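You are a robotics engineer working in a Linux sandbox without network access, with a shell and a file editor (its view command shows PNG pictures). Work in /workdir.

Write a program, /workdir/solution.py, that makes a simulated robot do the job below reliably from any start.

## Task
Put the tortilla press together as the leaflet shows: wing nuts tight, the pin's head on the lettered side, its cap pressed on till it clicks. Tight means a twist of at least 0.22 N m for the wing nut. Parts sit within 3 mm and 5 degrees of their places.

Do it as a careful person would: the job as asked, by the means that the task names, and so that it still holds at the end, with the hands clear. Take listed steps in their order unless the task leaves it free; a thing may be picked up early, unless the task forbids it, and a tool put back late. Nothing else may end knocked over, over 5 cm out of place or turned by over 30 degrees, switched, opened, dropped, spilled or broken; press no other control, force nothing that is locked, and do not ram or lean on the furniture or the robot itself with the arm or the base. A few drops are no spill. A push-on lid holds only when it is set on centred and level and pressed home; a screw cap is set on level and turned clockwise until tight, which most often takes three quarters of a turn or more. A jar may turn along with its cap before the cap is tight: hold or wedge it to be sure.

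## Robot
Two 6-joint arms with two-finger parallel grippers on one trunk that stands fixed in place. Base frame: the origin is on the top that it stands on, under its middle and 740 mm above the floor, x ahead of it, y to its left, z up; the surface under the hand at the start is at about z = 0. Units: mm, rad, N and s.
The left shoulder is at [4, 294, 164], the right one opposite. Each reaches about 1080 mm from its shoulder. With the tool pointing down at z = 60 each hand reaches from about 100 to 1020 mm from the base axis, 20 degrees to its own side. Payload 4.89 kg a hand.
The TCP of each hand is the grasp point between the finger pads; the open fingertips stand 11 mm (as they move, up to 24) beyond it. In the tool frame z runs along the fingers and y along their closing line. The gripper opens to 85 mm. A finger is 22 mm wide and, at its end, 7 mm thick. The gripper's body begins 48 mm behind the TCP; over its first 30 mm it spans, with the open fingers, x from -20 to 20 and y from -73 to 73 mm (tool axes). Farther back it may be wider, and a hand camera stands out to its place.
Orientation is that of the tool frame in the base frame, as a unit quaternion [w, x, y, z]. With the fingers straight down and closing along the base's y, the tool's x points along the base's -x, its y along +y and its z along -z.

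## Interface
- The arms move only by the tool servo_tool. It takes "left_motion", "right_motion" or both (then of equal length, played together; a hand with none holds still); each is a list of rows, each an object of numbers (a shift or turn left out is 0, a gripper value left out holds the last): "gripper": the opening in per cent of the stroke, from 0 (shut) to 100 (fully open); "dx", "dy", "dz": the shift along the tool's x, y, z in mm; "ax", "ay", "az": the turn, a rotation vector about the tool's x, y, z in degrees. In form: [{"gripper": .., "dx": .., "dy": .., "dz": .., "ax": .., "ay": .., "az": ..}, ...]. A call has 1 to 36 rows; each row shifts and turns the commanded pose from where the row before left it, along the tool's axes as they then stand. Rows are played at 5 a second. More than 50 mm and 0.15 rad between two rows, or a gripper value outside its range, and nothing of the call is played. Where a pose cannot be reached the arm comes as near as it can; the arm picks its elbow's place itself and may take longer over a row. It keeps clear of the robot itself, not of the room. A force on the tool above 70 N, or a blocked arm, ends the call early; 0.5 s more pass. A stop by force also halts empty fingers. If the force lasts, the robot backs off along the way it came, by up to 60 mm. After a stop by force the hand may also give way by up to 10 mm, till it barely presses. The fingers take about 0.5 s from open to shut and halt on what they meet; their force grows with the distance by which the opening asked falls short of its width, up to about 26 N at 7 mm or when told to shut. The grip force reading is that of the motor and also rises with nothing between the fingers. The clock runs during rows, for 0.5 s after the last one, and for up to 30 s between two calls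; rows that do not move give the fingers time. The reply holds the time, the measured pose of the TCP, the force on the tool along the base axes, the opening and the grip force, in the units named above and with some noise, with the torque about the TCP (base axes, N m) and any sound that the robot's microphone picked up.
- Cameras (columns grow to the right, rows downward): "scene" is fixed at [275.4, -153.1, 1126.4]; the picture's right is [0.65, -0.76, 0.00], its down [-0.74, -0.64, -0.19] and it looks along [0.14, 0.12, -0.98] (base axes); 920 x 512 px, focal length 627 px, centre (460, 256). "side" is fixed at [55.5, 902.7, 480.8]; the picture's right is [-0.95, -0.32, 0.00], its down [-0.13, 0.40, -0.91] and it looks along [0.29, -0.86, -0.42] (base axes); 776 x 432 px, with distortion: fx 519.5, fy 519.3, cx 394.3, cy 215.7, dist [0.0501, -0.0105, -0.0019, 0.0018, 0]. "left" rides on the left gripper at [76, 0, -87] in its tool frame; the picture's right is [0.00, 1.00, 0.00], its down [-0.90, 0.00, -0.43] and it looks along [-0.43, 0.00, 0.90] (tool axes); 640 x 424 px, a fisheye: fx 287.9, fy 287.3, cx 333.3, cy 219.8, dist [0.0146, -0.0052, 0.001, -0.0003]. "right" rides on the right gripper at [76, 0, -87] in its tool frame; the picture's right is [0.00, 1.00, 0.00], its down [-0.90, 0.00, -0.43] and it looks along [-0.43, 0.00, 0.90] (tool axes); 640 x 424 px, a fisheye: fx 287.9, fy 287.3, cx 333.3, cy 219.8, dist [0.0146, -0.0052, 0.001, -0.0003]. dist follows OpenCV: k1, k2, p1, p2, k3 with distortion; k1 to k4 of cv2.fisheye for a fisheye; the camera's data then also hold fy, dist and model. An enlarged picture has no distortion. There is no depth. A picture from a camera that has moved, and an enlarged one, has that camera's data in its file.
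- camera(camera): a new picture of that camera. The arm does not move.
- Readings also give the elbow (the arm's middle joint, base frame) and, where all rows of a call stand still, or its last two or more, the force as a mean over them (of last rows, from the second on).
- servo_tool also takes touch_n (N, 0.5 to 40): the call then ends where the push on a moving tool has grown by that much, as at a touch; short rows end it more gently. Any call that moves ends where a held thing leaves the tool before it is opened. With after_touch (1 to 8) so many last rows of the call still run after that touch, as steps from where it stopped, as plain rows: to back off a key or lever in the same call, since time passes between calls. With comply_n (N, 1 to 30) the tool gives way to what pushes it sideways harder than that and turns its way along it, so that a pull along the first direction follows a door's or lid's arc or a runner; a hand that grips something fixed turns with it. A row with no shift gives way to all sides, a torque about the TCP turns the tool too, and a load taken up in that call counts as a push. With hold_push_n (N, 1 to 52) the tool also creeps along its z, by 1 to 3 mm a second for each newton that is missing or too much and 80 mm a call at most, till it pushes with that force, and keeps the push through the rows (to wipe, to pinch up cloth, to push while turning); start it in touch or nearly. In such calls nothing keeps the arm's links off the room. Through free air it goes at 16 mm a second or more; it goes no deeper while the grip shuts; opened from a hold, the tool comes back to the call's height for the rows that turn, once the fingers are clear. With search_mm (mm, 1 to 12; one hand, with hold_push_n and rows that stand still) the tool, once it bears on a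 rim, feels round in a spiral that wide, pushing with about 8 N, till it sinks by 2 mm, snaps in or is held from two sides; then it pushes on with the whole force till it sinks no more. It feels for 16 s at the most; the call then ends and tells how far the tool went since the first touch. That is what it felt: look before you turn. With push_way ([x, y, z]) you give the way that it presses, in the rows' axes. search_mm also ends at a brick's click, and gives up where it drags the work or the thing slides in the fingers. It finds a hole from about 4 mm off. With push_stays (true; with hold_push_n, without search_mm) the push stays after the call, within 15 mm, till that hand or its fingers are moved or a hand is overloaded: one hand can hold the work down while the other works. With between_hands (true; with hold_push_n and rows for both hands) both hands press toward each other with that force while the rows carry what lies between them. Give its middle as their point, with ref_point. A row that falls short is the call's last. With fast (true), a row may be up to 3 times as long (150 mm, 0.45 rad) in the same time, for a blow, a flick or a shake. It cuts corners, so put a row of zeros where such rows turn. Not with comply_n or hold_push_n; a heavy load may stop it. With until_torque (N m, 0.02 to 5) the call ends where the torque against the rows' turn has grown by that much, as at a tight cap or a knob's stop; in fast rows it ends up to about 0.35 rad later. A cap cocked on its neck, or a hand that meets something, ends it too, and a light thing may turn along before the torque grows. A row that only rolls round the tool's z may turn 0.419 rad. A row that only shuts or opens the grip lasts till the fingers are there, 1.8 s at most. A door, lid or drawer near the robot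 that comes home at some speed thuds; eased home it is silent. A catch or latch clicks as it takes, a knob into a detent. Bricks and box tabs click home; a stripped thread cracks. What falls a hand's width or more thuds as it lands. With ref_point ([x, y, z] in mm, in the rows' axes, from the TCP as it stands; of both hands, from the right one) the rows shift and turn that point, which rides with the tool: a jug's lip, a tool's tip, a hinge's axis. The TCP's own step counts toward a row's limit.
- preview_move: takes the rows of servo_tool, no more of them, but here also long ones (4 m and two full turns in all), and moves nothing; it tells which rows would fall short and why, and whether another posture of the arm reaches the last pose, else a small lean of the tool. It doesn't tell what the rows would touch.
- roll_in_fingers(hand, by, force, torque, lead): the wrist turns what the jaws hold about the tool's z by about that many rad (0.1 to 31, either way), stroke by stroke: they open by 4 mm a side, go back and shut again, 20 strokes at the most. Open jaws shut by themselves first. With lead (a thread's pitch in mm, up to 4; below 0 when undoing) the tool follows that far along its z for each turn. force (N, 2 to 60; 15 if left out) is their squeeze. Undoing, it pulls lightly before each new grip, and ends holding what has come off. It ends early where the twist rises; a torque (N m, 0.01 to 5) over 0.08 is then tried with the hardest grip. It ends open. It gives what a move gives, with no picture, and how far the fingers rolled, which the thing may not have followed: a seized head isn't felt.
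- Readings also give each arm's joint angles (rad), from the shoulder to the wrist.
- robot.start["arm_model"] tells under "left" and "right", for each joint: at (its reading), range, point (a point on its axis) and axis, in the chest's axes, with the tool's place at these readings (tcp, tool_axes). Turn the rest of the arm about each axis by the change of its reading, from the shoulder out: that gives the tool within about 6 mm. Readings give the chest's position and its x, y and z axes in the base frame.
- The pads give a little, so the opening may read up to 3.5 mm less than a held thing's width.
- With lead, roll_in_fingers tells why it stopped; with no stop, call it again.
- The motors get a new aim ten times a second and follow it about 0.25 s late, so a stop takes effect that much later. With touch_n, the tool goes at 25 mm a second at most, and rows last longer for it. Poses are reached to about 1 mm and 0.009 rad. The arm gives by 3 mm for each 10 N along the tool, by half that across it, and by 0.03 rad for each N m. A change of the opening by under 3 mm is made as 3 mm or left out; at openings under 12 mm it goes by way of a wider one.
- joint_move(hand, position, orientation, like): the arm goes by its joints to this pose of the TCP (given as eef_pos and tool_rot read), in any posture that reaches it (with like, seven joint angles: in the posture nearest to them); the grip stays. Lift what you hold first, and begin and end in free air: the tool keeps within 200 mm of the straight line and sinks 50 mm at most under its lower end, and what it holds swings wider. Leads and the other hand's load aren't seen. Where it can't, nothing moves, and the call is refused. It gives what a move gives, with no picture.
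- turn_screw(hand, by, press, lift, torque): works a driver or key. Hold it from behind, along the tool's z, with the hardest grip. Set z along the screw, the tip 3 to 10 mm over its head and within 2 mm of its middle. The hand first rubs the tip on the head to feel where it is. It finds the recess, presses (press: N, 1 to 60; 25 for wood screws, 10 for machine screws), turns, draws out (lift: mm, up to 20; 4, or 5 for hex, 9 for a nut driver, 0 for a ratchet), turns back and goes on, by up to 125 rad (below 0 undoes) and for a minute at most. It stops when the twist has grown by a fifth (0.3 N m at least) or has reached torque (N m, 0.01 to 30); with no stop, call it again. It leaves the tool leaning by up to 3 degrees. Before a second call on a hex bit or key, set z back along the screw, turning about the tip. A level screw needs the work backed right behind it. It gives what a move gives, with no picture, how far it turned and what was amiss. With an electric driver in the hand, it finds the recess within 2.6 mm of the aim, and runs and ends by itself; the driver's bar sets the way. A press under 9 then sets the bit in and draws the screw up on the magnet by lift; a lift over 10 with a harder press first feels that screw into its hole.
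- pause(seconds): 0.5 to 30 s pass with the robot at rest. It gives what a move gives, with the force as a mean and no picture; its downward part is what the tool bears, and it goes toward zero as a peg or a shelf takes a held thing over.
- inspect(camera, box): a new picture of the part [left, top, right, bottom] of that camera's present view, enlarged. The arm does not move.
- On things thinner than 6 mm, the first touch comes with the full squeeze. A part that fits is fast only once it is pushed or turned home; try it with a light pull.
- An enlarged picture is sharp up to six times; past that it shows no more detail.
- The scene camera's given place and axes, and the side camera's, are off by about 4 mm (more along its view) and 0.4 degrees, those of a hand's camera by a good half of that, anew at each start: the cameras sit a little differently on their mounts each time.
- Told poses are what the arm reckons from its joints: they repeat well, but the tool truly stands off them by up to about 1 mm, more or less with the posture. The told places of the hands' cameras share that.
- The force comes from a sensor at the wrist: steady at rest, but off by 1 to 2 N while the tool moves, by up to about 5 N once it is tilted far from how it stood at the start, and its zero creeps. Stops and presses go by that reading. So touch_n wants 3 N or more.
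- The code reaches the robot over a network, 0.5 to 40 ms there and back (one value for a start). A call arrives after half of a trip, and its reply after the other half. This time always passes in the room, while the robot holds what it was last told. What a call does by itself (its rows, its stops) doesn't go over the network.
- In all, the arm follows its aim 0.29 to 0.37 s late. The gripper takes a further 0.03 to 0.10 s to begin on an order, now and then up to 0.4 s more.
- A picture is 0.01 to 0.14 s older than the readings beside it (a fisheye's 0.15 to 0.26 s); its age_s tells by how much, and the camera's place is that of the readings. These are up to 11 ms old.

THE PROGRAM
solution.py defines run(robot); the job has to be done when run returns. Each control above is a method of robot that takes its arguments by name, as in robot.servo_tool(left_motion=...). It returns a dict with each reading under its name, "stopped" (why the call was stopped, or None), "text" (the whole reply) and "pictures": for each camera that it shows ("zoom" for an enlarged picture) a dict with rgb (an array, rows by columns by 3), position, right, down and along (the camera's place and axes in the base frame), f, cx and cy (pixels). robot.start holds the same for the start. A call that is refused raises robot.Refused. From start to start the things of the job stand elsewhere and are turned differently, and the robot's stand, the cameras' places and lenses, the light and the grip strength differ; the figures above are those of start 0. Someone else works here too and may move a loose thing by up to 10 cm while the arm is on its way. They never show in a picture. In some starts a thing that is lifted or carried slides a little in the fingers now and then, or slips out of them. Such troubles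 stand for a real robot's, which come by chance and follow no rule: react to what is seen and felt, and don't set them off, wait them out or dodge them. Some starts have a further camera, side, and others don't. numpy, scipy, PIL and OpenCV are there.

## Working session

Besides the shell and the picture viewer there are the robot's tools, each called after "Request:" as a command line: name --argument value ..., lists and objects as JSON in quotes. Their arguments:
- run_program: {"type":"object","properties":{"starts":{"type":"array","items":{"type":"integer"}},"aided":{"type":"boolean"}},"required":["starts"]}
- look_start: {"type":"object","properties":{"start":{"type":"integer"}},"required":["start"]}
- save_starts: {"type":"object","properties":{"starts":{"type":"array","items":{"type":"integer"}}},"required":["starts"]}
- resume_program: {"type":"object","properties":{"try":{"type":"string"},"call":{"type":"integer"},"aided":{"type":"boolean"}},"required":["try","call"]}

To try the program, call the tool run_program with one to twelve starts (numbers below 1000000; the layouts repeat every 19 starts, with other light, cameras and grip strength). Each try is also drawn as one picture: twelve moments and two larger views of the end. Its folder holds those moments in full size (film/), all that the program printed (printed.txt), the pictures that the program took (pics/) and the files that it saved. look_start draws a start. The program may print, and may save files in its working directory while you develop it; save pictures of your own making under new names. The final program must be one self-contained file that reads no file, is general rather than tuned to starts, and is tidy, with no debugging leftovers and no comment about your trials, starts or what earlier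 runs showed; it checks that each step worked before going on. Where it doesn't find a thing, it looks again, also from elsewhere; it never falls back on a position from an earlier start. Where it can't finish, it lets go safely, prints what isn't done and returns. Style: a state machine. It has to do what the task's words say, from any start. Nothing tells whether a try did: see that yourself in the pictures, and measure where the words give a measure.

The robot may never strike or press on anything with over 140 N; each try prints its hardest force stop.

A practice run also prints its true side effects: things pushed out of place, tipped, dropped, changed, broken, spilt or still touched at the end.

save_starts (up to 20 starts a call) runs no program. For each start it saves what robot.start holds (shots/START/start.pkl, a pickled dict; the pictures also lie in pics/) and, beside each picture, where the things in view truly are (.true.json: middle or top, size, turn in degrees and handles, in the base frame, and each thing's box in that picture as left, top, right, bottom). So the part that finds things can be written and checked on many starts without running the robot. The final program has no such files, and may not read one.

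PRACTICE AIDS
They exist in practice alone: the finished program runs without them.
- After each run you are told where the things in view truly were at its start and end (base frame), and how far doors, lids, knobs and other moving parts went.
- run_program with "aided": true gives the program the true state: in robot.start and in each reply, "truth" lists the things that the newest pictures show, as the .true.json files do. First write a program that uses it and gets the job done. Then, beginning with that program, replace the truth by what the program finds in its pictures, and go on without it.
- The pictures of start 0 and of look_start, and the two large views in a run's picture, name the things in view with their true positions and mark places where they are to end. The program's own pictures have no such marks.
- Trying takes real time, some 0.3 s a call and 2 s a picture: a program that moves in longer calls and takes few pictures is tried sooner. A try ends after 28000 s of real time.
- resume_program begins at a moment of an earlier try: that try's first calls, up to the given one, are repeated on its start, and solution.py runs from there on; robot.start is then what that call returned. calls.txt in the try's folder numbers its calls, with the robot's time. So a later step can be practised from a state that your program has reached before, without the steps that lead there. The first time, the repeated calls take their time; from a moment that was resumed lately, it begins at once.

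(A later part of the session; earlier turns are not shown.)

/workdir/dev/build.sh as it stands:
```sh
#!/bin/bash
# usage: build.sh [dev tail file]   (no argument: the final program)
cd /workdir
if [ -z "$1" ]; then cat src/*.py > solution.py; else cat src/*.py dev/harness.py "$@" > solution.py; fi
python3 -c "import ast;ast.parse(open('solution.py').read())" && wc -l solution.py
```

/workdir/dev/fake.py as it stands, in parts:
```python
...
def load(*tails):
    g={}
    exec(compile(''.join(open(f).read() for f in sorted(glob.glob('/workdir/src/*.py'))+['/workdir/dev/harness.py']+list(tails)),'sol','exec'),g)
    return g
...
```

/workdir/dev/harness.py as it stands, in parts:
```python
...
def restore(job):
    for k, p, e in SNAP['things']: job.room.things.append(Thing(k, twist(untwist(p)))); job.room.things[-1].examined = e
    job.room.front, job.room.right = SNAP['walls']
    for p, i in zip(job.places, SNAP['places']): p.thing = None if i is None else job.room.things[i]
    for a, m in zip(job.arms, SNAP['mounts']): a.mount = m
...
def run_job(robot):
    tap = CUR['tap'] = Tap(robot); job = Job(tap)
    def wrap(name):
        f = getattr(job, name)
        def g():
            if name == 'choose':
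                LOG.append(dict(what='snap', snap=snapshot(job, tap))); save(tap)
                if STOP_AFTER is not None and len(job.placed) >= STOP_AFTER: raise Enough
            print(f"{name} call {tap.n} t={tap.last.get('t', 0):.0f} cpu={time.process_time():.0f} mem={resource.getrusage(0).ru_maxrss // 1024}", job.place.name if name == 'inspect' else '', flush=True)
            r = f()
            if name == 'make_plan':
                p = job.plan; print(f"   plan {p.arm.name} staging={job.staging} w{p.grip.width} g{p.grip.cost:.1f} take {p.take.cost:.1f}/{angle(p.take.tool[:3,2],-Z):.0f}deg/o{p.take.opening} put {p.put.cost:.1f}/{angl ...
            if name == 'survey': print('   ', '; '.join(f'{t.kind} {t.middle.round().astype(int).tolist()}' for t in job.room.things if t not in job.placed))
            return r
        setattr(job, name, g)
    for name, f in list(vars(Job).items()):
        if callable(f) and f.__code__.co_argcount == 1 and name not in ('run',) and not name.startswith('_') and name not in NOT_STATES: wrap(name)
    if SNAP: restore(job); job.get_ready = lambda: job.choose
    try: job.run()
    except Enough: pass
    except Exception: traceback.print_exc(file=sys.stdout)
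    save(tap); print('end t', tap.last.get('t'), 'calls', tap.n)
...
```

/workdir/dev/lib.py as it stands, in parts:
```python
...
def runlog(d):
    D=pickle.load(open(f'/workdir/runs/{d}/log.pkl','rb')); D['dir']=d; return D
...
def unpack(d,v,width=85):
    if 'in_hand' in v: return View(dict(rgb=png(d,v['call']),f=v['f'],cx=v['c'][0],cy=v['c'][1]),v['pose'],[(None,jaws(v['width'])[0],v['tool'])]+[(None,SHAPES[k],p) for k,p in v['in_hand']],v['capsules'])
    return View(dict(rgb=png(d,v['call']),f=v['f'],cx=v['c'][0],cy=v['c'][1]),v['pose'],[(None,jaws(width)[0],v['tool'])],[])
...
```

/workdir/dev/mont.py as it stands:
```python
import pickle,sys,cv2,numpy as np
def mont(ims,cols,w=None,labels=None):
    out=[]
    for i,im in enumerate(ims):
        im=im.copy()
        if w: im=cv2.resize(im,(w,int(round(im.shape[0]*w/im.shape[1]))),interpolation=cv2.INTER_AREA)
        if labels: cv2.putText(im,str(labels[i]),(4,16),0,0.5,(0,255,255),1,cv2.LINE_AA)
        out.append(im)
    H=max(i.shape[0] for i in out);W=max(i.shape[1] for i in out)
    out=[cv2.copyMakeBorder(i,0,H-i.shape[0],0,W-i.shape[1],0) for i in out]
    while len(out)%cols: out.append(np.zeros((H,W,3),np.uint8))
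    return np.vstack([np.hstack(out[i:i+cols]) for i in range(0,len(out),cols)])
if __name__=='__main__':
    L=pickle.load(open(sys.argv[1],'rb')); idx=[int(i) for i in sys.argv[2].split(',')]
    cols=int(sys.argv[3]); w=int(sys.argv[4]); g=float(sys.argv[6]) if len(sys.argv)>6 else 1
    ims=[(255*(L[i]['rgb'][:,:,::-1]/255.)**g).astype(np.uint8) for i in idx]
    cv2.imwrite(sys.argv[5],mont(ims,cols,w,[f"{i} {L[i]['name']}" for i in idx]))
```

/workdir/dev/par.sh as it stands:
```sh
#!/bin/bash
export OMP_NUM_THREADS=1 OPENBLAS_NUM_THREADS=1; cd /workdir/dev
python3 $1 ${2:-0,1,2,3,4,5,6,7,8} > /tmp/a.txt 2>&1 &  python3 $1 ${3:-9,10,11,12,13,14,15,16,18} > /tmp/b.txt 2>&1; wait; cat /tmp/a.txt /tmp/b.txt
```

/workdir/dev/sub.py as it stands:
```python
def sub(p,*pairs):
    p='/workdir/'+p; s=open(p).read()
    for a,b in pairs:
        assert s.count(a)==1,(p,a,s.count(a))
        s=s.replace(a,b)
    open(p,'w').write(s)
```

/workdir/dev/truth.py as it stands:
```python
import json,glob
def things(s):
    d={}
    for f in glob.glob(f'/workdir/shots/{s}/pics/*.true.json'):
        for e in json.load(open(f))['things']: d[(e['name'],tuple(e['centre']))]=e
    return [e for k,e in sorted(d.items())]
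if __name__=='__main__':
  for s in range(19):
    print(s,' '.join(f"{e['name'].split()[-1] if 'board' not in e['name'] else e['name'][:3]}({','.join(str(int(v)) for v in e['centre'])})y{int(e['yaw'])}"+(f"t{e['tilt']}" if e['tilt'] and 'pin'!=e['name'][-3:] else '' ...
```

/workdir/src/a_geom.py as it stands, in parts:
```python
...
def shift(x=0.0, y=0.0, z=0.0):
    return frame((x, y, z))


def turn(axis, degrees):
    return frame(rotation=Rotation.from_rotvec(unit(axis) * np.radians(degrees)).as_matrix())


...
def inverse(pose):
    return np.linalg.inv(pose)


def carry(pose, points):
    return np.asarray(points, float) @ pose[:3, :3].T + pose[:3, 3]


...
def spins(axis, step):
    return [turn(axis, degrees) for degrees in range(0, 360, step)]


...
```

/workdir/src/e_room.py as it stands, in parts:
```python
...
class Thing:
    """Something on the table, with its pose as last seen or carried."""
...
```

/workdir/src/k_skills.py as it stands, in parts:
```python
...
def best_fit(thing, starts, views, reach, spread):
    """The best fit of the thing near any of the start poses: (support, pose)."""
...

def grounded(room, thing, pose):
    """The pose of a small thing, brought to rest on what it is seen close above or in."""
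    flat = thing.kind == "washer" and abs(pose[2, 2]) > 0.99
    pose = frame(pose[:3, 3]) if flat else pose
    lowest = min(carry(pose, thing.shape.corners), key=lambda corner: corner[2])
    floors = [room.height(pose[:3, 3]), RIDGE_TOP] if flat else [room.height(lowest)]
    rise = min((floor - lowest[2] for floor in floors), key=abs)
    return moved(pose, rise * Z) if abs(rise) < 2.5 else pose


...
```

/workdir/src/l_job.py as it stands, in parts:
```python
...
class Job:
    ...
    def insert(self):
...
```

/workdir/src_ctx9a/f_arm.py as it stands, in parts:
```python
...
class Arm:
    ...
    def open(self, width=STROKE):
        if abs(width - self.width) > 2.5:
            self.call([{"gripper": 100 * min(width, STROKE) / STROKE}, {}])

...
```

View /workdir/my/a.png

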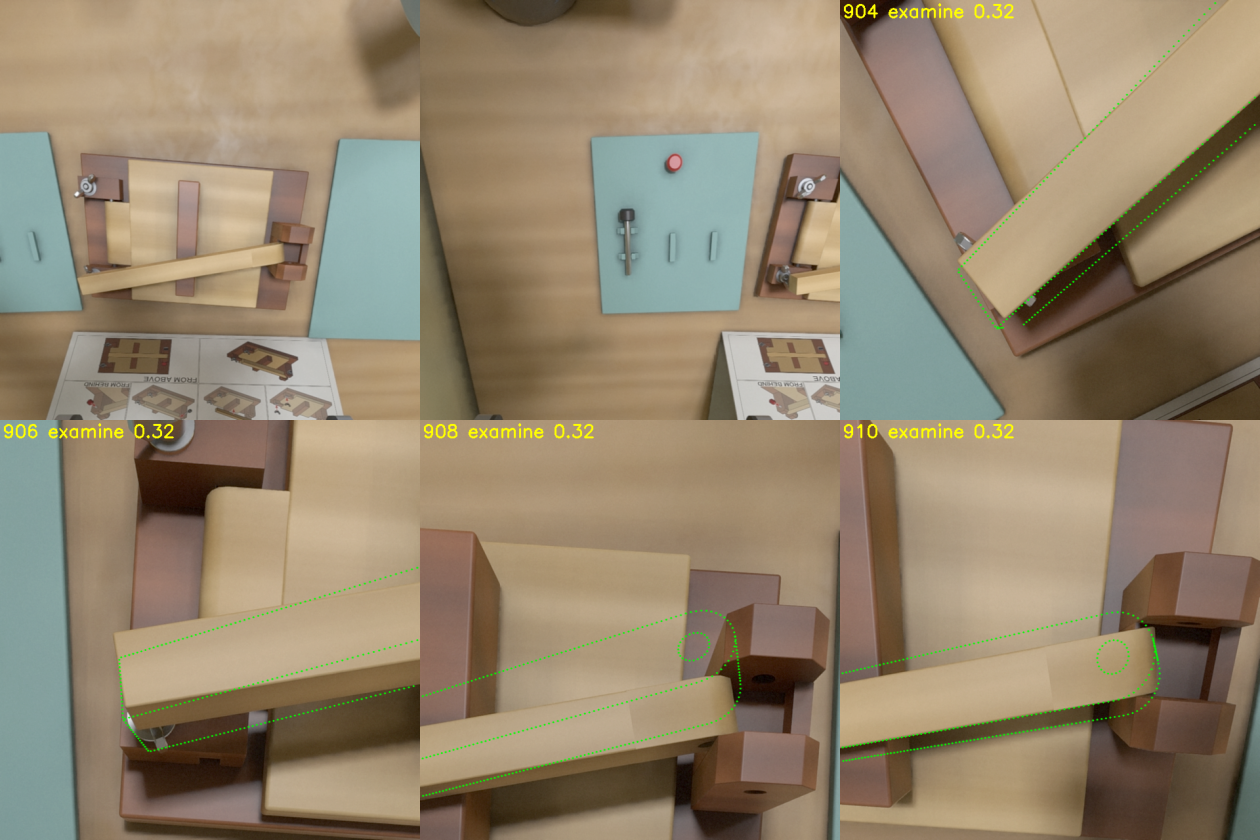

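```bash
cd /workdir/dev; cat > t54.py <<'E'
# lever examines replayed with a wide second pass
from lib import *
cv2.setNumThreads(1)
def fit(thing,views,passes):
    middle = shift(*thing.shape.centre); best=(0,None)
    for rolls,reach,pitches in passes:
        starts = [thing.pose @ middle @ spin @ turn(X, roll) @ inverse(middle) for spin in spins(Z, 180) for roll in rolls]
        share, pose = best_fit(thing, starts, views, reach, (4, 4, 4, 6, 6, 3))
        if share > 0.9: break
    return share,pose
runs=sorted(os.path.basename(d) for d in glob.glob('/workdir/runs/03[58]_start*'))
for d in runs[int(sys.argv[1])::2]:
    D=runlog(d)
    for e in D['log']:
        if e['what']=='fit' and e['name']=='examine' and e['kind']=='lever' and .3<e['q']<.9:
            views=[unpack(d,v) for v in e['views']]; th=Thing('lever',e['before'])
            tr=[t for c in D['calls'] if c[0]<=e['n'] and c[3].get('truth') for t in c[3]['truth'] if t['name']=='press lever'][-1]
            out=[]
            for reach in ((8,8,10),(20,20,26)):
                t0=time.time(); q,p=fit(th,views,[((0,8,-8),(8,8,10),0),(range(0,180,15),reach,0)])
                out.append(f"q={q:.2f} err {(carry(p,th.shape.centre)-tr['centre']).round()} {time.time()-t0:.0f}s")
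            print(d,e['n'],f"{e['q']:.2f}",tr['tilt'],out,flush=True)
E
./par.sh t54.py 0 1
```

```text
035_start1010 513 0.69 90 ['q=0.95 err [-0. -0. -0.] 4s', 'q=0.95 err [-0. -0. -0.] 4s']
035_start1010 559 0.59 90 ['q=0.55 err [ 3.  4. 22.] 5s', 'q=0.55 err [-2.  5.  4.] 5s']
035_start1010 580 0.62 90 ['q=0.83 err [ 0. -1. -0.] 5s', 'q=0.83 err [ 0. -1. -0.] 5s']
035_start1010 601 0.65 90 ['q=0.82 err [ 0. -1. -1.] 5s', 'q=0.82 err [ 0. -1. -1.] 5s']
035_start1010 646 0.74 90 ['q=0.85 err [-0.  0. -0.] 5s', 'q=0.85 err [-0.  0. -0.] 5s']
038_start1028 389 0.73 6 ['q=0.73 err [ 1. -0.  3.] 4s', 'q=0.73 err [ 1. -0.  3.] 4s']
038_start1039 845 0.53 0 ['q=0.53 err [-2. -3.  2.] 4s', 'q=0.53 err [-2. -3.  2.] 5s']
038_start1039 910 0.32 180 ['q=0.32 err [-2. -7. 21.] 6s', 'q=0.32 err [-2. -7. 21.] 6s']
038_start1042 485 0.44 87 ['q=0.44 err [-38. -87.  38.] 5s', 'q=0.38 err [-34. -88.  54.] 5s']
038_start1042 504 0.40 87 ['q=0.40 err [209. 248. -64.] 4s', 'q=0.41 err [213. 249. -64.] 4s']
038_start1042 536 0.79 87 ['q=0.79 err [  3. -15.   4.] 5s', 'q=0.79 err [  3. -15.   4.] 5s']
038_start1042 562 0.69 180 ['q=0.69 err [-8. 15. -2.] 4s', 'q=0.54 err [-3.  9. -0.] 4s']
```

```bash
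cd /workdir/dev; cat > t54.py <<'E'
# lever examines replayed with further passes
from lib import *
cv2.setNumThreads(1)
def fit(thing,views,passes):
    middle = shift(*thing.shape.centre); share,pose=0,thing.pose; log=[]
    for changes,reach in passes:
        starts = [pose @ middle @ change @ spin @ inverse(middle) for spin in spins(Z, 180) for change in changes]
        f = best_fit(thing, starts, views, reach, (4, 4, 4, 6, 6, 3))
        if f[0]>share: share,pose=f
        log.append(round(f[0],2))
        if share > 0.9: break
    return share,pose,log
R1=([turn(X,r) for r in (0,8,-8)],(8,8,10)); R2=([turn(X,r) for r in range(0,180,15)],(8,8,10))
S=([shift(x) for x in range(-24,25,6)],(3,3,3))
P=([turn(X,r)@turn(a,p) for r in range(0,180,30) for a in (Y,Z) for p in (4,-4)],(10,10,26))
runs=sorted(os.path.basename(d) for d in glob.glob('/workdir/runs/03[58]_start*'))
k=0
for d in runs:
    D=runlog(d)
    for e in D['log']:
        if e['what']=='fit' and e['name']=='examine' and e['kind']=='lever' and .3<e['q']<.9 and not (d[-4:]=='1042' and e['n']<510):
            k+=1
            if k%2!=int(sys.argv[1]): continue
            views=[unpack(d,v) for v in e['views']]; th=Thing('lever',e['before'])
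            tr=[t for c in D['calls'] if c[0]<=e['n'] and c[3].get('truth') for t in c[3]['truth'] if t['name']=='press lever'][-1]
            out=[]
            for passes in ((R1,R2,S),(R1,R2,P,R2,S)):
                t0=time.time(); q,p,l=fit(th,views,passes)
                out.append(f"q={np.array(l)} err {(carry(p,th.shape.centre)-tr['centre']).round()} {time.time()-t0:.0f}s")
            print(d,e['n'],f"{e['q']:.2f}",tr['tilt'],out,flush=True)
E
./par.sh t54.py 0 1
```

```text
035_start1010 559 0.59 90 ['q=[0.59 0.79 0.91] err [ 0. -0. -0.] 8s', 'q=[0.59 0.79 0.91] err [ 0. -0. -0.] 13s']
035_start1010 601 0.65 90 ['q=[0.65 0.95] err [ 0. -0. -1.] 5s', 'q=[0.65 0.95] err [ 0. -0. -1.] 5s']
038_start1028 389 0.73 6 ['q=[0.76 0.76 0.76] err [ 1. -0. -1.] 6s', 'q=[0.76 0.76 0.76 0.76 0.76] err [ 0. -1. -1.] 16s']
038_start1039 910 0.32 180 ['q=[0.31 0.41 0.53] err [-4. -4.  5.] 9s', 'q=[0.31 0.41 0.64 0.68 0.68] err [-4. -1.  0.] 23s']
038_start1042 562 0.69 180 ['q=[0.38 0.77 0.93] err [ 0. -0.  0.] 7s', 'q=[0.38 0.77 0.84 0.93] err [0. 0. 0.] 14s']
035_start1010 513 0.69 90 ['q=[0.69 0.95] err [-0. -0. -0.] 4s', 'q=[0.69 0.95] err [-0. -0. -0.] 4s']
035_start1010 580 0.62 90 ['q=[0.62 0.94] err [ 0. -0. -0.] 5s', 'q=[0.62 0.94] err [ 0. -0. -0.] 5s']
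035_start1010 646 0.74 90 ['q=[0.74 0.84 0.84] err [-0.  0. -0.] 8s', 'q=[0.74 0.84 0.85 0.84 0.84] err [-0.  0. -0.] 20s']
038_start1039 845 0.53 0 ['q=[0.48 0.53 0.53] err [-2. -3.  2.] 7s', 'q=[0.48 0.53 0.53 0.53 0.53] err [-2. -3.  2.] 16s']
038_start1042 536 0.79 87 ['q=[0.42 0.99] err [ 0.  0. -1.] 5s', 'q=[0.42 0.99] err [ 0.  0. -1.] 5s']
```

```bash
cd /workdir; cat > /tmp/e.py <<'E'
import sys; sys.path.insert(0,'/workdir/dev')
from sub import sub
sub('src/k_skills.py',('''        middle = shift(*thing.shape.centre)
        for rolls in ((0, 8, -8), range(0, 180, 15)):
            starts = [thing.pose @ middle @ spin @ turn(X, roll) @ inverse(middle)
                      for spin in spins(Z, 180) for roll in rolls]
            share, pose = best_fit(thing, starts, views, (8, 8, 10), (4, 4, 4, 6, 6, 3))
            if share > 0.9:
                break
''','''        share, pose = best_lever_lie(thing, views)
'''),('''def grounded(room''','''def best_lever_lie(thing, views):
    """The best fit of the lever, trying it rolled, aslant and slid along till one is good: (support, pose)."""
    rocked, rolled = ([turn(X, roll) for roll in rolls] for rolls in ((0, 8, -8), range(0, 180, 15)))
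    aslant = [roll @ turn(axis, lean) for roll, axis, lean in product(rolled[::2], (Y, Z), (4, -4))]
    slid = [shift(x) for x in range(-24, 25, 6)]
    middle, best = shift(*thing.shape.centre), (0.0, thing.pose)
    for changes, reach in ((rocked, (8, 8, 10)), (rolled, (8, 8, 10)), (aslant, (10, 10, 26)), (rolled, (8, 8, 10)),
                           (slid, (3, 3, 3))):
        starts = [best[1] @ middle @ change @ flip @ inverse(middle) for flip in spins(Z, 180) for change in changes]
        best = max(best, best_fit(thing, starts, views, reach, (4, 4, 4, 6, 6, 3)), key=lambda fit: fit[0])
        if best[0] > 0.9:
            break
    return best


def grounded(room'''))
E
python3 /tmp/e.py; cat src/i_grip.py; cat dev/mk.py dev/inj2.py
```

```text
# ---------------------------------------------------------------- choosing a grip

ANY_TILT = range(-180, 180, 15)
STEEPEST = 66.0
LIFT = 45.0
# The turns that leave a part as it is.
TWINS = {"plate": [frame()], "block": [frame()], "nut": spins(Z, 180), "lever": spins(X, 180),
         "washer": spins(Z, 15) + [turn(X, 180) @ spin for spin in spins(Z, 15)],
         "pin": spins(Z, 15), "cap": spins(Z, 15)}


class Grip:
    """A way to hold a part: the tool's pose in the part's frame, and the point between the pads."""

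    def __init__(self, tool, point, width, cost):
        self.tool, self.point, self.width, self.cost = tool, np.array(point, float), width, cost


def pinches(point, camera, approach, width, pads, tilts=(0,), best_tilt=0, cost=0.0, flip_cost=0.0):
    """Grips about a point, tilted about the closing line. Pads are (aside, how far the tips reach beyond it)."""
    square = frame(point, np.column_stack([camera, np.cross(approach, camera), approach]))
    return [Grip(square @ turn(Z, flip) @ turn(Y, tilt) @ shift(aside, 0, reach - fingertip(width)), point, width,
                 cost + flip_cost * bool(flip) + abs(tilt - best_tilt) / 25 + 0.7 * rank)
            for flip in (0, 180) for tilt in tilts for rank, (aside, reach) in enumerate(pads)]


def skew_pinches(degrees):
    """Grips on the wing tips of a nut that lies on one wing, so that the closing line is askew to them."""
    camera, tips = turn(Z, degrees)[:3, 1], np.array([(side * 18, 0, 14.3) for side in SIDES])
    grips = [grip for tip in tips for grip in pinches(
        tips.mean(0) + (tip @ camera) * camera, camera, -Z, 35, [(0, 1), (10.3, 0.7), (-10.3, 0.7)],
        [side * tilt for side in SIDES for tilt in range(30, 136, 15)], cost=3)]
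    return [grip for grip in grips
            if (np.abs(carry(inverse(grip.tool), tips)[:, ::2]) < (10.5, fingertip(35))).all()]


GRIPS = {
    "plate": pinches((BAR_X, 0, 40), Y, -Z, 24, [(0, 15)]),
    "block": (pinches((BLOCK_HOLE, 0, 0), X, -Z, 24, [(0, 6), (0, 1)], ANY_TILT, flip_cost=0.5)
              + pinches((0, 0, 0), Y, -Z, 52, [(0, 5), (0, 1), (4, 2), (-4, 2)], ANY_TILT, cost=2)
              + [grip for side in SIDES for grip in pinches((6, 0, 0), X, side * Y, 24, [(0, 4), (0, -2)],
                                                            range(-45, 46, 15), cost=5)]),
    "washer": (pinches((0, 0, 0), X, -Z, 20, [(0, 4)], flip_cost=0.1)
               + pinches((0, 0, 0), X, -Z, 20, [(9.3, 3.3), (11.4, 1.8)], (62,), 62, cost=2, flip_cost=0.1)
               + pinches((0, 0, 0), X, -Z, 20, [(6, 4), (8.5, 3)], range(15, 91, 15), cost=2, flip_cost=0.1)),
    "nut": (pinches((0, 0, 5), X, -Z, 14, [(0, 2), (4, 2), (-4, 2)], ANY_TILT)
            + pinches((0, 0, 14.3), Y, -Z, 36, [(0, 7), (0, 4), (0, 2), (6, 4), (-6, 4), (7, 3), (-7, 3),
                                                (9, 2), (-9, 2), (10, 1.2), (-10, 1.2)], ANY_TILT, cost=1)
            + pinches((0, 0, 14), X, -Z, 4, [(0, 3.5)], cost=2) + skew_pinches(19) + skew_pinches(-19)
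            + [grip for side in SIDES for grip in pinches((0, 0, 9.7), X, side * Y, 19, [(0, 2.2)], cost=5)]),
    "lever": [grip for x, cost in ((65, 0), (100, 3), (140, 4), (180, 6))
              for approach, width, pads in ((-Z, 22, [(0, 6), (0, 2)]), (-Y, 24, [(0, 1), (0, -2)]))
              for grip in pinches((x, 0, 0), -X, approach, width, pads, range(-45, 46, 15), cost=cost, flip_cost=2)],
    "pin": pinches((0, 0, 8), Z, X, 22, [(-4, 4), (-6, 3), (0, 5)], range(-45, 46, 15), 45, flip_cost=3),
    "cap": pinches((0, 0, 8), X, -Z, 20, [(3, 4), (0, 4), (-3, 4), (6, 4), (-6, 4), (5, 2), (-5, 2), (0, 1.5)],
                   range(0, 181, 15), 60, flip_cost=0.1) + pinches((0, 0, 8), X, -Z, 20, [(-3, 4), (-6, 4), (-5, 2)],
                                                                   range(-165, 0, 15), -60, cost=1),
}


def levelled(kind, pose):
    """A round part's pose, spun so that its y lies level."""
    across = carry(inverse(frame(rotation=pose[:3, :3])), np.cross(Z, pose[:3, 2]))
    return pose @ turn(Z, heading(across) - 90) if len(TWINS[kind]) > 2 else pose


def approach_way(tool):
    """The steepest way down that keeps a thing between the open fingers."""
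    return unit(tool[2, 1] * tool[:3, 1] - Z)


def awkwardness(arm, tool):
    """How little a tool pose is liked, for its lean and the posture that it takes."""
    if -tool[2, 2] < np.cos(np.radians(STEEPEST)) or (joints := arm.linkage.solve(tool)) is None:
        return np.inf
    reach = np.linalg.norm(tool[:2, 3] - arm.linkage.foot[:2])
    return ((angle(tool[:3, 2], -Z) / 40) ** 2 + 3 * abs(tool[2, 1]) + abs(reach - 450) / 250
            + (joints[5] / 2.6) ** 4 + (np.cos(joints[4]) / 0.75) ** 4)


def leeway(arm, tools, opening, ignore=(), others=None):
    """The hand's least gap to anything at these poses; below zero where the arm cannot pass through them."""
    postures = [arm.reaches(tool, others, with_hand=False, width=opening) for tool in tools]
    if any(joints is None for joints in postures) or np.abs(np.diff(postures, axis=0)).max(initial=0) > 1.2:
        return -1.0
    return min(arm.room.hand_distance(tool, opening, ignore) for tool in tools)


def tightness(room_left):
    return 4 / (min(room_left, 6) + 0.3) if room_left > 0.25 else np.inf


class Stance:
    """Where a hand takes or sets a part, and how wide it opens there."""

    def __init__(self, cost, part, tool, opening):
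        self.cost, self.part, self.tool, self.opening = cost, part, tool, opening


def least_cost(arm, grip, poses):
    return min((awkwardness(arm, pose @ grip.tool) for pose in poses), default=np.inf) + tightness(np.inf)


def best_stance(arm, grip, poses, rate, limit):
    """The best stance with this grip on a part at any of the poses, if one costs less than the limit.

    Rate gives the further cost and the opening for a tool pose.
    """
    rated = [(awkwardness(arm, pose @ grip.tool), pose) for pose in poses]
    best = None
    for cost, pose in sorted(rated, key=lambda entry: entry[0]):
        if cost + tightness(np.inf) >= limit:
            break
        extra, opening = rate(arm, grip, pose @ grip.tool)
        if cost + extra < limit:
            limit = cost + extra
            best = Stance(limit, pose, pose @ grip.tool, opening)
    return best


def rate_taking(arm, grip, tool):
    path = [moved(tool, -back * approach_way(tool)) for back in (0, 10, 22, LIFT)]
    if arm.overhead(path[-1], width=grip.width + 14) is None:
        return np.inf, 0
    return min((cost + tightness(leeway(arm, path, grip.width + more)), grip.width + more)
               for more, cost in ((14, 0), (7, 1), (4, 3)))


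def lies_of(thing):
    return [levelled(thing.kind, thing.pose) @ twin for twin in TWINS[thing.kind]]


class Plan:
    """How a part gets from where it lies to a pose: which arm, with which grip."""

    def __init__(self, arm, grip, take, put):
        self.arm, self.grip, self.take, self.put = arm, grip, take, put

    def passable(self, thing):
        """Whether the arm has a free way between the two stances with the thing in its fingers."""
        arm, lifted = self.arm, moved(self.take.tool, -LIFT * approach_way(self.take.tool))
        arm.load, arm.hold = thing, inverse(self.grip.tool)
        poses = arm.way_between(lifted, arm.linkage.solve(lifted), self.put.tool)
        arm.load = None
        return poses is not None


def plan_move(thing, holds, lies, rate_lying, goals, rate_goal):
    """The best plan that takes the thing from one of the lies to one of the goals, or None.

    The holds to choose from are pairs of an arm and a grip.
    """
    options = []
    for arm, grip in holds:
        taking = least_cost(arm, grip, lies)
        if taking < np.inf:
            putting = least_cost(arm, grip, goals)
            options.append((grip.cost + taking + putting, putting, arm, grip))
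    best, limit = None, 60.0
    for floor, putting_floor, arm, grip in sorted(options, key=lambda option: option[0]):
        if floor >= limit:
            break
        take = best_stance(arm, grip, lies, rate_lying, limit - grip.cost - putting_floor)
        put = take and best_stance(arm, grip, goals, rate_goal, limit - grip.cost - take.cost)
        if put and Plan(arm, grip, take, put).passable(thing):
            best, limit = Plan(arm, grip, take, put), grip.cost + take.cost + put.cost - 0.2
    return best


# ---------------------------------------------------------------- setting a part down to take it anew

# The rolls at which a part may be let go of: the handy ones, as it rights itself from a slight roll,
# and those from which it has to be moved once more.
RESTS = {"plate": ([0], []), "lever": ([0, 28, -28], []), "washer": ([0, 30], []), "pin": ([95.5], []),
         "block": ([0, 15, -15], [90, -90]), "nut": ([0, 20], [114]), "cap": ([0, 90], [])}


def free_spots(arms, thing):
    """A few level places for the thing's middle, with room about them and in easy reach."""
    room, radius = arms[0].room, min(thing.shape.radius, 50)
    standing = np.vstack([carry(other.pose, other.shape.skin[other.shape.skin[:, 2] > BOARD_TOP + 1]
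                                if other.kind in BOARDS else other.shape.skin)
                          for other in room.things if other is not thing])[:, :2]
    spots = []
    for x, y in product(range(170, 601, 25), range(-475, 476, 25)):
        around = min(np.linalg.norm(standing - (x, y), axis=1).min(),
                     room.wall_distance(np.array([[x, y, 30, 120]]))) - radius
        reach = min(np.linalg.norm(arm.linkage.foot[:2] - (x, y)) for arm in arms)
        if around > 15:
            way = np.linalg.norm(thing.middle[:2] - (x, y))
            spots.append((abs(reach - 450) / 3 + way / 12 - min(around, 70), x, y))
    chosen = []
    for _, x, y in sorted(spots):
        if len(chosen) < 4 and all(np.linalg.norm(other[:2] - (x, y)) > 70 for other in chosen):
            heights = [room.height(point, [thing]) for point in circle(radius + 6, (x, y), 8)]
            if np.ptp(heights) < 1 and heights[0] < BASE_TOP - 5:
                chosen.append(np.array([x, y, heights[0]]))
    # To be rolled over, the lever juts out from a board, which leaves room for a finger under it.
    for board in room.all("plate board") if thing.kind == "lever" else []:
        inner = board.shape.half[:2] - 24
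        chosen += [carry(board.pose, (*inner * spot, BOARD_TOP)) for side in SIDES for along in (-0.6, 0.6)
                   for spot in ((side, along), (along, side))]
    return chosen


def resting_poses(room, thing, spots, lie):
    """The poses in which the thing, tilted as in the lie, has room on the spots."""
    lie = frame(rotation=levelled(thing.kind, lie)[:3, :3]) @ shift(*-thing.shape.centre)
    lie = moved(lie, -Z * carry(lie, thing.shape.corners)[:, 2].min())
    poses = []
    for spot, spin in product(spots, spins(Z, 30)):
        pose = frame(spot) @ spin @ lie
        balls = np.insert(carry(pose, thing.shape.skin) + 12 * Z, 3, 10, axis=1)
        if min(room.thing_distance(balls, [thing]), room.wall_distance(balls), balls[:, 0].min() - TRUNK_FRONT) > 0:
            poses += [pose @ twin for twin in TWINS[thing.kind] if len(TWINS[thing.kind]) < 3 or abs(twin[0, 0]) > 0.99]
    return poses


def rate_resting(thing):
    def rate(arm, grip, tool):
        # A part may be let go of just above the table, unless one finger lies under it.
        path = [moved(tool, rise * Z) for rise in (3 if abs(tool[2, 1]) < 0.4 else 0, 20, 45)]
        return tightness(leeway(arm, path, grip.width + 8, [thing])), grip.width + 8
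    return rate


def plan_rest(arms, holds, thing):
    """The best plan to set the thing down on a free spot, in the handiest way that it can be."""
    spots, rate = free_spots(arms, thing), rate_resting(thing)
    handy, unhandy = ([resting_poses(arms[0].room, thing, spots, turn(X, roll)) for roll in rolls]
                      for rolls in RESTS[thing.kind])

    def plan_to(poses):
        return plan_move(thing, holds, lies_of(thing), rate_taking, poses, rate)

    for poses in handy:
        if plan := plan_to(poses):
            return plan
    for poses in filter(plan_to, unhandy):
        while onward := plan_move(thing, holds, poses, rate, sum(handy, []), rate):
            if plan := plan_to([onward.take.part]):
                return plan
            poses = [pose for pose in poses if pose is not onward.take.part]
    elsewhere = [spot for spot in spots if np.linalg.norm((spot - thing.middle)[:2]) > 30]
    return plan_to(resting_poses(arms[0].room, thing, elsewhere, thing.pose))


def plan_drag(arms, thing):
    """How shut fingertips can draw a small thing into the open: an arm and its first and last pose, or None."""
    room, skin = arms[0].room, carry(thing.pose, thing.shape.skin)
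    top, bottom = skin[skin[:, 2] > skin[:, 2].max() - 1].mean(0), skin[:, 2].min()
    others = [other for other in room.things if other is not thing]
    standing = np.vstack([carry(other.pose, other.shape.skin) for other in others])

    def merit(offset):
        end = thing.middle + offset
        around = np.linalg.norm((standing[standing[:, 2] > bottom + 4] - end)[:, :2], axis=1).min()
        walls = room.wall_distance(np.array([[*end, 60]]))
        return min(around, walls, end[0] - TRUNK_FRONT, 60) - np.linalg.norm(offset) / 6

    offsets = [np.append(spot, 0) for far in (20, 40, 70, 110) for spot in circle(far, sides=36)]
    for offset in sorted(offsets, key=merit, reverse=True):
        steps = np.linspace(0, 1, int(np.linalg.norm(offset) / 12) + 2)[:, None] * offset
        swept = np.vstack([skin + step + 1.5 * Z for step in steps[1:]])
        if min(other.shape.distance(carry(inverse(other.pose), swept)) for other in others) < -0.5:
            continue
        tools = [(arm, upright(top, yaw) @ shift(0, aside, -fingertip(0)))
                 for arm in arms for yaw in range(0, 360, 30) for aside in (0, 7, -7)]
        for cost, arm, tool in sorted(((awkwardness(*entry), *entry) for entry in tools), key=lambda entry: entry[0]):
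            path = [moved(tool, step) for step in (LIFT * Z, *steps, offset + LIFT * Z)]
            if cost < 6 and leeway(arm, path, 0, [thing]) > 1 and arm.overhead(path[0], width=0) is not None:
                return arm, tool, path[-2]
    return None
# usage: mk.py [stop_after] [run dir] [number of parts placed]   -> dev build; prints the call to resume from
import sys,pickle,base64,zlib,subprocess
tail=f"STOP_AFTER={sys.argv[1] if len(sys.argv)>1 else None}\n"
if len(sys.argv)>2:
    S=[e['snap'] for e in pickle.load(open(f'/workdir/runs/{sys.argv[2]}/log.pkl','rb'))['log'] if e['what']=='snap']
    s=[s for s in S if sum(p is not None for p in s['places'])==int(sys.argv[3])][int(sys.argv[4]) if len(sys.argv)>4 else 0]
    tail+=f"SNAP=pickle.loads(zlib.decompress(base64.b64decode({base64.b64encode(zlib.compress(pickle.dumps(s)))!r})))\n"; print('resume at call',s['n'])
import os
if os.environ.get('EXTRA'): tail+=open(os.environ['EXTRA']).read()
open('/tmp/tail.py','w').write(tail); subprocess.run(['/workdir/dev/build.sh','/tmp/tail.py'])

import os, re
# place index -> share of the carrying way at which the part is let fall
TABLE = {0: [(7, .85), (3, .5)], 1: [(0, .8), (5, .4)], 2: [(7, .5), (9, .8)], 3: [(1, .8), (7, .15)], 15: [(0, .45), (6, .85)],
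         16: [(7, .7), (8, .8)], 18: [(2, .4), (5, .9), (4, .85)], 5: [(8, .4), (2, .9)], 12: [(0, .92), (9, .35)], 13: [(7, .95), (6, .6)]}
_m = re.search(r'start(\d+)', os.getcwd()); TODO = list(TABLE.get(int(_m.group(1)) % 19, [])) if _m else []
_align, _follow = Job.align, Arm.follow
def align(self):
    hit = [e for e in TODO if e[0] == self.places.index(self.place)]
    if hit: TODO.remove(hit[0]); CUR['drop'] = hit[0][1]
    return _align(self)
def follow(self, poses):
    share = CUR.pop('drop', None) if self.load else None
    if share is None: return _follow(self, poses)
    steps = [step for start, end in zip([self.pose] + poses, poses) for step in between(start, end, 49.5, 8.5)]
    k = max(1, int(share * len(steps))); rows = rows_through(self.pose, steps[:k]); load, self.load = self.load, None
    if len(rows) > 30: self.call(rows[:-25]); rows = rows[-25:]
    self.call(rows + [{'gripper': (self.width + 14) / .85}, {}, {}]); self.load = load
    print('setback INJECT', load.kind, share, carry(self.pose @ self.hold, load.shape.centre).round())
    self.call([{'gripper': 0}, {}, {}])
    return _follow(self, steps[k - 1:])
Job.align, Arm.follow = align, follow
```

```bash
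cd /workdir; python3 dev/mk.py 5 038_start1026 4; python3 - <<'E'
import pickle
for d in ('038_start1044','038_start1031','038_start1029','038_start1039'):
    S=[e['snap'] for e in pickle.load(open(f'/workdir/runs/{d}/log.pkl','rb'))['log'] if e['what']=='snap']
    print(d,[(s['n'],sum(p is not None for p in s['places'])) for s in S])
E
```

```text
2638 solution.py
resume at call 204
038_start1044 [(27, 0), (74, 1), (106, 2), (143, 2), (179, 3), (212, 4), (249, 4), (269, 4), (289, 4), (305, 4), (322, 4), (338, 4), (354, 4), (371, 4), (387, 4), (403, 4), (420, 4), (436, 4)]
038_start1031 [(27, 0), (72, 1), (109, 2), (141, 2), (153, 2), (169, 2), (244, 2), (261, 2), (277, 2), (293, 2), (310, 2), (326, 2), (342, 2), (359, 2)]
038_start1029 [(27, 0), (79, 1), (112, 1), (133, 1), (153, 1), (174, 1), (194, 1), (214, 1), (234, 1), (251, 1), (268, 1), (279, 1), (310, 2), (321, 2), (338, 2), (356, 2), (368, 2), (385, 2), (396, 2), (408, 2), (425, 2), (443, 2), (461, 2), (478, 2)]
038_start1039 [(27, 0), (52, 0), (85, 0), (117, 0), (180, 0), (212, 0), (243, 0), (259, 0), (309, 0), (340, 0), (372, 0), (424, 1), (463, 2), (503, 3), (534, 4), (568, 5), (644, 6), (677, 6), (699, 6), (719, 6), (738, 6), (836, 7), (863, 7), (902, 7), (922, 7), (933, 7), (944, 7), (956, 7), (975, 7), (986, 7), (998, 7), (1017, 7), (1028, 7)]
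```

Request:
resume_program --try "038_start1026" --call 204 --aided true

```text
start 1026: the program ran to its end; ended at 367 s after 5 calls; force stops 0; side effects: none; picture: runs/042_start1026/film.png
truly, at the start (base frame, mm): press base middle [386.0, 58.0, 56.0], turned -91.0 degrees; top plate middle [398.0, 358.0, 38.0], turned -93.0 degrees; press lever middle [248.0, 334.0, 22.0], turned -89.0 degrees; lever pin middle [379.0, -308.0, 21.0], turned -86.0 degrees; bearing block middle [246.0, -227.0, 22.0], turned 107.0 degrees; washer middle [380.0, -182.0, 19.0], turned 4.0 degrees; bearing block middle [479.0, -267.0, 22.0], turned 74.0 degrees; washer middle [384.0, -242.0, 19.0], turned 4.0 degrees; pin cap middle [374.0, -402.0, 9.0], turned -112.0 degrees; wing nut middle [279.0, -132.0, 10.0], turned -170.0 degrees; wing nut middle [192.0, -144.0, 10.0], turned 58.0 degrees; press leaflet middle [628.0, 52.0, 133.0], turned -89.0 degrees; fittings board middle [364.0, -244.0, 11.0], turned -86.0 degrees
truly, at the end (base frame, mm): press base middle [386.0, 58.0, 56.0], turned -91.0 degrees; top plate middle [385.0, 49.0, 52.0], turned -90.0 degrees; press lever middle [248.0, 334.0, 22.0], turned -89.0 degrees; lever pin middle [379.0, -308.0, 21.0], turned -86.0 degrees; bearing block middle [328.0, -63.0, 36.0], turned -91.0 degrees; washer middle [444.0, -115.0, 1.0], turned -138.0 degrees; bearing block middle [441.0, -64.0, 36.0], turned -91.0 degrees; washer middle [440.0, -77.0, 49.0], turned 92.0 degrees; pin cap middle [374.0, -402.0, 9.0], turned -112.0 degrees; wing nut middle [279.0, -132.0, 10.0], turned -170.0 degrees; wing nut middle [192.0, -144.0, 10.0], turned 58.0 degrees; plate board middle [387.0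, 373.0, 5.0], turned -89.0 degrees
Traceback (most recent call last):
end t 366.7 calls 209
```

```bash
cd /workdir; cat runs/042_start1026/trace.txt | cut -c1-200
```

```text
choose call 204 t=359 cpu=0 mem=102 
inspect call 204 t=359 cpu=0 mem=102 washer on the lettered side
   grounded washer -0.3
   examine washer q=0.96 moved [ 0.8  0.1 -1.6 -5.9 -5.6 92.2] pics [206, 208] 
verify washer on the lettered side 132.2 0.0 [ 37.95 117.08 -48.29]
make_plan call 208 t=362 cpu=1 mem=172 
Traceback (most recent call last):
  File "solution.py", line 2618, in run_job
    try: job.run()
         ~~~~~~~^^
  File "solution.py", line 2128, in run
    state = state()
  File "solution.py", line 2611, in g
    p = job.plan; print(f"   plan {p.arm.name} staging={job.staging} w{p.grip.width} g{p.grip.cost:.1f} take {p.take.cost:.1f}/{angle(p.take.tool[:3,2],-Z):.0f}deg/o{p.take.opening} put {p.put.cost:.1
                                   ^^^^^
AttributeError: 'NoneType' object has no attribute 'arm'
end t 366.7 calls 209
```

```bash
cd /workdir; python3 - <<'E'
import sys; sys.path.insert(0,'/workdir/dev')
from sub import sub
sub('dev/harness.py',("if name == 'make_plan':","if name == 'make_plan' and job.plan:"))
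E
python3 dev/mk.py 5 038_start1026 4
```

```text
2638 solution.py
resume at call 204
```

Request:
resume_program --try "038_start1026" --call 204 --aided true

```text
start 1026: the program ran to its end; ended at 580 s after 71 calls; force stops 0; side effects: none; picture: runs/043_start1026/film.png
truly, at the start (base frame, mm): press base middle [386.0, 58.0, 56.0], turned -91.0 degrees; top plate middle [398.0, 358.0, 38.0], turned -93.0 degrees; press lever middle [248.0, 334.0, 22.0], turned -89.0 degrees; lever pin middle [379.0, -308.0, 21.0], turned -86.0 degrees; bearing block middle [246.0, -227.0, 22.0], turned 107.0 degrees; washer middle [380.0, -182.0, 19.0], turned 4.0 degrees; bearing block middle [479.0, -267.0, 22.0], turned 74.0 degrees; washer middle [384.0, -242.0, 19.0], turned 4.0 degrees; pin cap middle [374.0, -402.0, 9.0], turned -112.0 degrees; wing nut middle [279.0, -132.0, 10.0], turned -170.0 degrees; wing nut middle [192.0, -144.0, 10.0], turned 58.0 degrees; press leaflet middle [628.0, 52.0, 133.0], turned -89.0 degrees; fittings board middle [364.0, -244.0, 11.0], turned -86.0 degrees
truly, at the end (base frame, mm): press base middle [386.0, 58.0, 56.0], turned -91.0 degrees; top plate middle [385.0, 49.0, 52.0], turned -90.0 degrees; press lever middle [248.0, 334.0, 22.0], turned -89.0 degrees; lever pin middle [379.0, -308.0, 21.0], turned -86.0 degrees; bearing block middle [328.0, -63.0, 36.0], turned -91.0 degrees; washer middle [328.0, -75.0, 49.0], turned -75.0 degrees; bearing block middle [441.0, -64.0, 36.0], turned -91.0 degrees; washer middle [440.0, -77.0, 49.0], turned 92.0 degrees; pin cap middle [374.0, -402.0, 9.0], turned -112.0 degrees; wing nut middle [279.0, -132.0, 10.0], turned -170.0 degrees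; wing nut middle [192.0, -144.0, 10.0], turned 58.0 degrees; fittings board middle [364.0, -244.0, 11.0], turned -86.0 degrees; press leaflet middle [628.0, 52.0, 133.0], turned -89.0 degrees
setback: the fingers did not close on the washer
end t 580.2 calls 275
```

```bash
cd /workdir; cat runs/043_start1026/trace.txt | cut -c1-200
```

```text
choose call 204 t=359 cpu=0 mem=102 
inspect call 204 t=359 cpu=0 mem=102 washer on the lettered side
   grounded washer -0.4
   examine washer q=0.96 moved [ 0.8  0.1 -1.5 -5.8 -5.5 92.2] pics [206, 208] 
verify washer on the lettered side 132.2 0.0 [ 37.93 117.1  -48.29]
make_plan call 208 t=362 cpu=1 mem=172 
draw_out call 209 t=367 cpu=95 mem=172 
   [212] row 14 (right hand): the force on the tool changed by as mu 
choose call 215 t=412 cpu=98 mem=172 
inspect call 215 t=412 cpu=98 mem=172 washer on the lettered side
   grounded washer 0.1
   examine washer q=0.97 moved [ 3.7 -0.2 -0.1  1.5 -0.   0.4] pics [218, 220] 
verify washer on the lettered side 117.4 0.0 [ 35.05 101.07 -48.28]
make_plan call 220 t=422 cpu=99 mem=173 
   plan left staging=False w20 g2.7 take 8.6/62deg/o27 put 3.8/62deg
sight_place call 221 t=426 cpu=123 mem=173 
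   locate_base base q=0.83 moved [ 0.2 -1.   0.5  0.   0.  -0. ] pics [223, 225] 
pick call 225 t=457 cpu=124 mem=174 
   confirm washer q=0.94 moved [-0.9  0.1 -0.  -0.  -0.   0.1] pics [228] 
   [233] row 17 (left hand): the force on the tool changed by as muc 
setback: the fingers did not close on the washer
recover call 234 t=476 cpu=124 mem=191 
choose call 236 t=480 cpu=124 mem=191 
inspect call 236 t=480 cpu=124 mem=191 washer on the lettered side
   grounded washer -0.1
   examine washer q=0.96 moved [-7.3  3.1  0.2  0.6 -0.5  0.2] pics [239, 241] 
verify washer on the lettered side 110.4 0.0 [ 31.76  93.85 -48.8 ]
make_plan call 241 t=493 cpu=125 mem=213 
   plan left staging=False w20 g2.8 take 6.6/62deg/o34 put 3.8/62deg
sight_place call 242 t=497 cpu=148 mem=213 
   locate_base base q=0.82 moved [ 0.2  0.4 -0.9  0.  -0.   0.1] pics [245, 247] 
pick call 247 t=529 cpu=148 mem=213 
   confirm washer q=0.94 moved [-1.   0.1 -0.  -0.  -0.  -0.1] pics [250] 
   [258] row 18 (left hand): the force on the tool changed by as muc 
   measure_hold washer q=0.92 moved [-0.7 -0.2  1.   0.2 -1.4  0.1] pics [261] 
align call 261 t=557 cpu=149 mem=213 
   measure_hold washer q=0.94 moved [ 0.   0.1 -0.4 -0.3 -0.9 -0.1] pics [263] 
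   locate_base base q=0.83 moved [-0.1 -0.1  0.4 -0.  -0.   0. ] pics [245, 247, 264] 
insert call 264 t=562 cpu=149 mem=213 
   [267] row 13 (left hand): the force on the tool changed by as muc 
short 1.0
let_go call 268 t=570 cpu=149 mem=213 
verify call 270 t=574 cpu=149 mem=213 
   locate_base base q=0.87 moved [-0.4 -0.2  0.7  0.   0.   0.2] pics [273, 275] 
   best_fit washer q=0.95 moved [ 0.2 -0.4 -0.5 -0.6 -0.9 -1.4] pics [273, 275] 
verify washer on the lettered side 0.7 1.1 [ 0.4   0.08 -0.51]
tick_off call 275 t=580 cpu=150 mem=213 
end t 580.2 calls 275
```

```bash
cd /workdir; python3 - <<'E'
import sys; sys.path.insert(0,'/workdir/dev')
from sub import sub
sub('dev/harness.py',("restore(job); job.get_ready = lambda: job.choose","restore(job); job.get_ready = lambda: job.survey if globals().get('RESURVEY') else job.choose; job.ready = True; job.surveys = 1"))
E
python3 dev/mk.py 5 038_start1044 4
```

```text
2638 solution.py
resume at call 212
```

Request:
resume_program --try "038_start1044" --call 212 --aided true

```text
start 1044: the program ran to its end; ended at 413 s after 37 calls; force stops 0; side effects: none; picture: runs/044_start1044/film.png
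truly, at the start (base frame, mm): press base middle [395.0, 61.0, 56.0], turned -88.0 degrees; top plate middle [429.0, 413.0, 38.0], turned -6.0 degrees; press lever middle [214.0, 162.0, 12.0], turned -92.0 degrees; lever pin middle [390.0, -305.0, 21.0], turned -90.0 degrees; bearing block middle [230.0, -216.0, 12.0], turned 91.0 degrees; washer middle [398.0, -180.0, 19.0], turned 0.0 degrees; bearing block middle [496.0, -256.0, 22.0], turned 14.0 degrees; washer middle [398.0, -240.0, 19.0], turned 0.0 degrees; pin cap middle [460.0, -383.0, 9.0], turned 177.0 degrees; wing nut middle [244.0, -88.0, 10.0], turned 83.0 degrees; wing nut middle [210.0, -152.0, 10.0], turned 103.0 degrees; press leaflet middle [627.0, 56.0, 133.0], turned -92.0 degrees; fittings board middle [378.0, -240.0, 11.0], turned -90.0 degrees
truly, at the end (base frame, mm): press base middle [395.0, 61.0, 56.0], turned -88.0 degrees; top plate middle [396.0, 51.0, 52.0], turned -88.0 degrees; press lever middle [214.0, 162.0, 12.0], turned -92.0 degrees; lever pin middle [389.0, -305.0, 21.0], turned -90.0 degrees; bearing block middle [343.0, -62.0, 36.0], turned -88.0 degrees; washer middle [455.0, -72.0, 49.0], turned 37.0 degrees; bearing block middle [454.0, -59.0, 36.0], turned -88.0 degrees; washer middle [343.0, -74.0, 49.0], turned 69.0 degrees; pin cap middle [460.0, -383.0, 9.0], turned 177.0 degrees; wing nut middle [244.0, -88.0, 10.0], turned 83.0 degrees; wing nut middle [210.0, -152.0, 10.0], turned 103.0 degrees; fittings board middle [378.0, -240.0, 11.0], turned -90.0 degrees; press leaflet middle [627.0, 56.0, 133.0], turned -92.0 degrees; plate board middle [398.0, 387.0, 5.0], turned -91.0 degrees
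end t 413.5 calls 249
```

```bash
cd /workdir; python3 dev/mk.py 5 038_start1044 4 1
```

```text
2638 solution.py
resume at call 249
```

Request:
resume_program --try "038_start1044" --call 249 --aided true

```text
start 1044: the program ran to its end; ended at 1412 s after 293 calls; force stops 0; side effects: none; picture: runs/045_start1044/film.png
truly, at the start (base frame, mm): press base middle [395.0, 61.0, 56.0], turned -88.0 degrees; top plate middle [429.0, 413.0, 38.0], turned -6.0 degrees; press lever middle [214.0, 162.0, 12.0], turned -92.0 degrees; lever pin middle [390.0, -305.0, 21.0], turned -90.0 degrees; bearing block middle [230.0, -216.0, 12.0], turned 91.0 degrees; washer middle [398.0, -180.0, 19.0], turned 0.0 degrees; bearing block middle [496.0, -256.0, 22.0], turned 14.0 degrees; washer middle [398.0, -240.0, 19.0], turned 0.0 degrees; pin cap middle [460.0, -383.0, 9.0], turned 177.0 degrees; wing nut middle [244.0, -88.0, 10.0], turned 83.0 degrees; wing nut middle [210.0, -152.0, 10.0], turned 103.0 degrees; press leaflet middle [627.0, 56.0, 133.0], turned -92.0 degrees; fittings board middle [378.0, -240.0, 11.0], turned -90.0 degrees
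truly, at the end (base frame, mm): 
setback: no way to take the washer
setback: no way to take the washer
setback: no way to take the washer
setback: no way to take the washer
setback: no way to take the washer
setback: no way to take the washer
setback: no way to take the washer
setback: no way to take the washer
setback: no way to take the washer
setback: no way to take the washer
setback: no way to take the washer
setback: no way to take the washer
not done: the washer on the lettered side
not done: the wing nut on the plain side
not done: the wing nut on the lettered side
not done: the lever
not done: the lever pin
not done: the pin cap
end t 1412.3 calls 542
```

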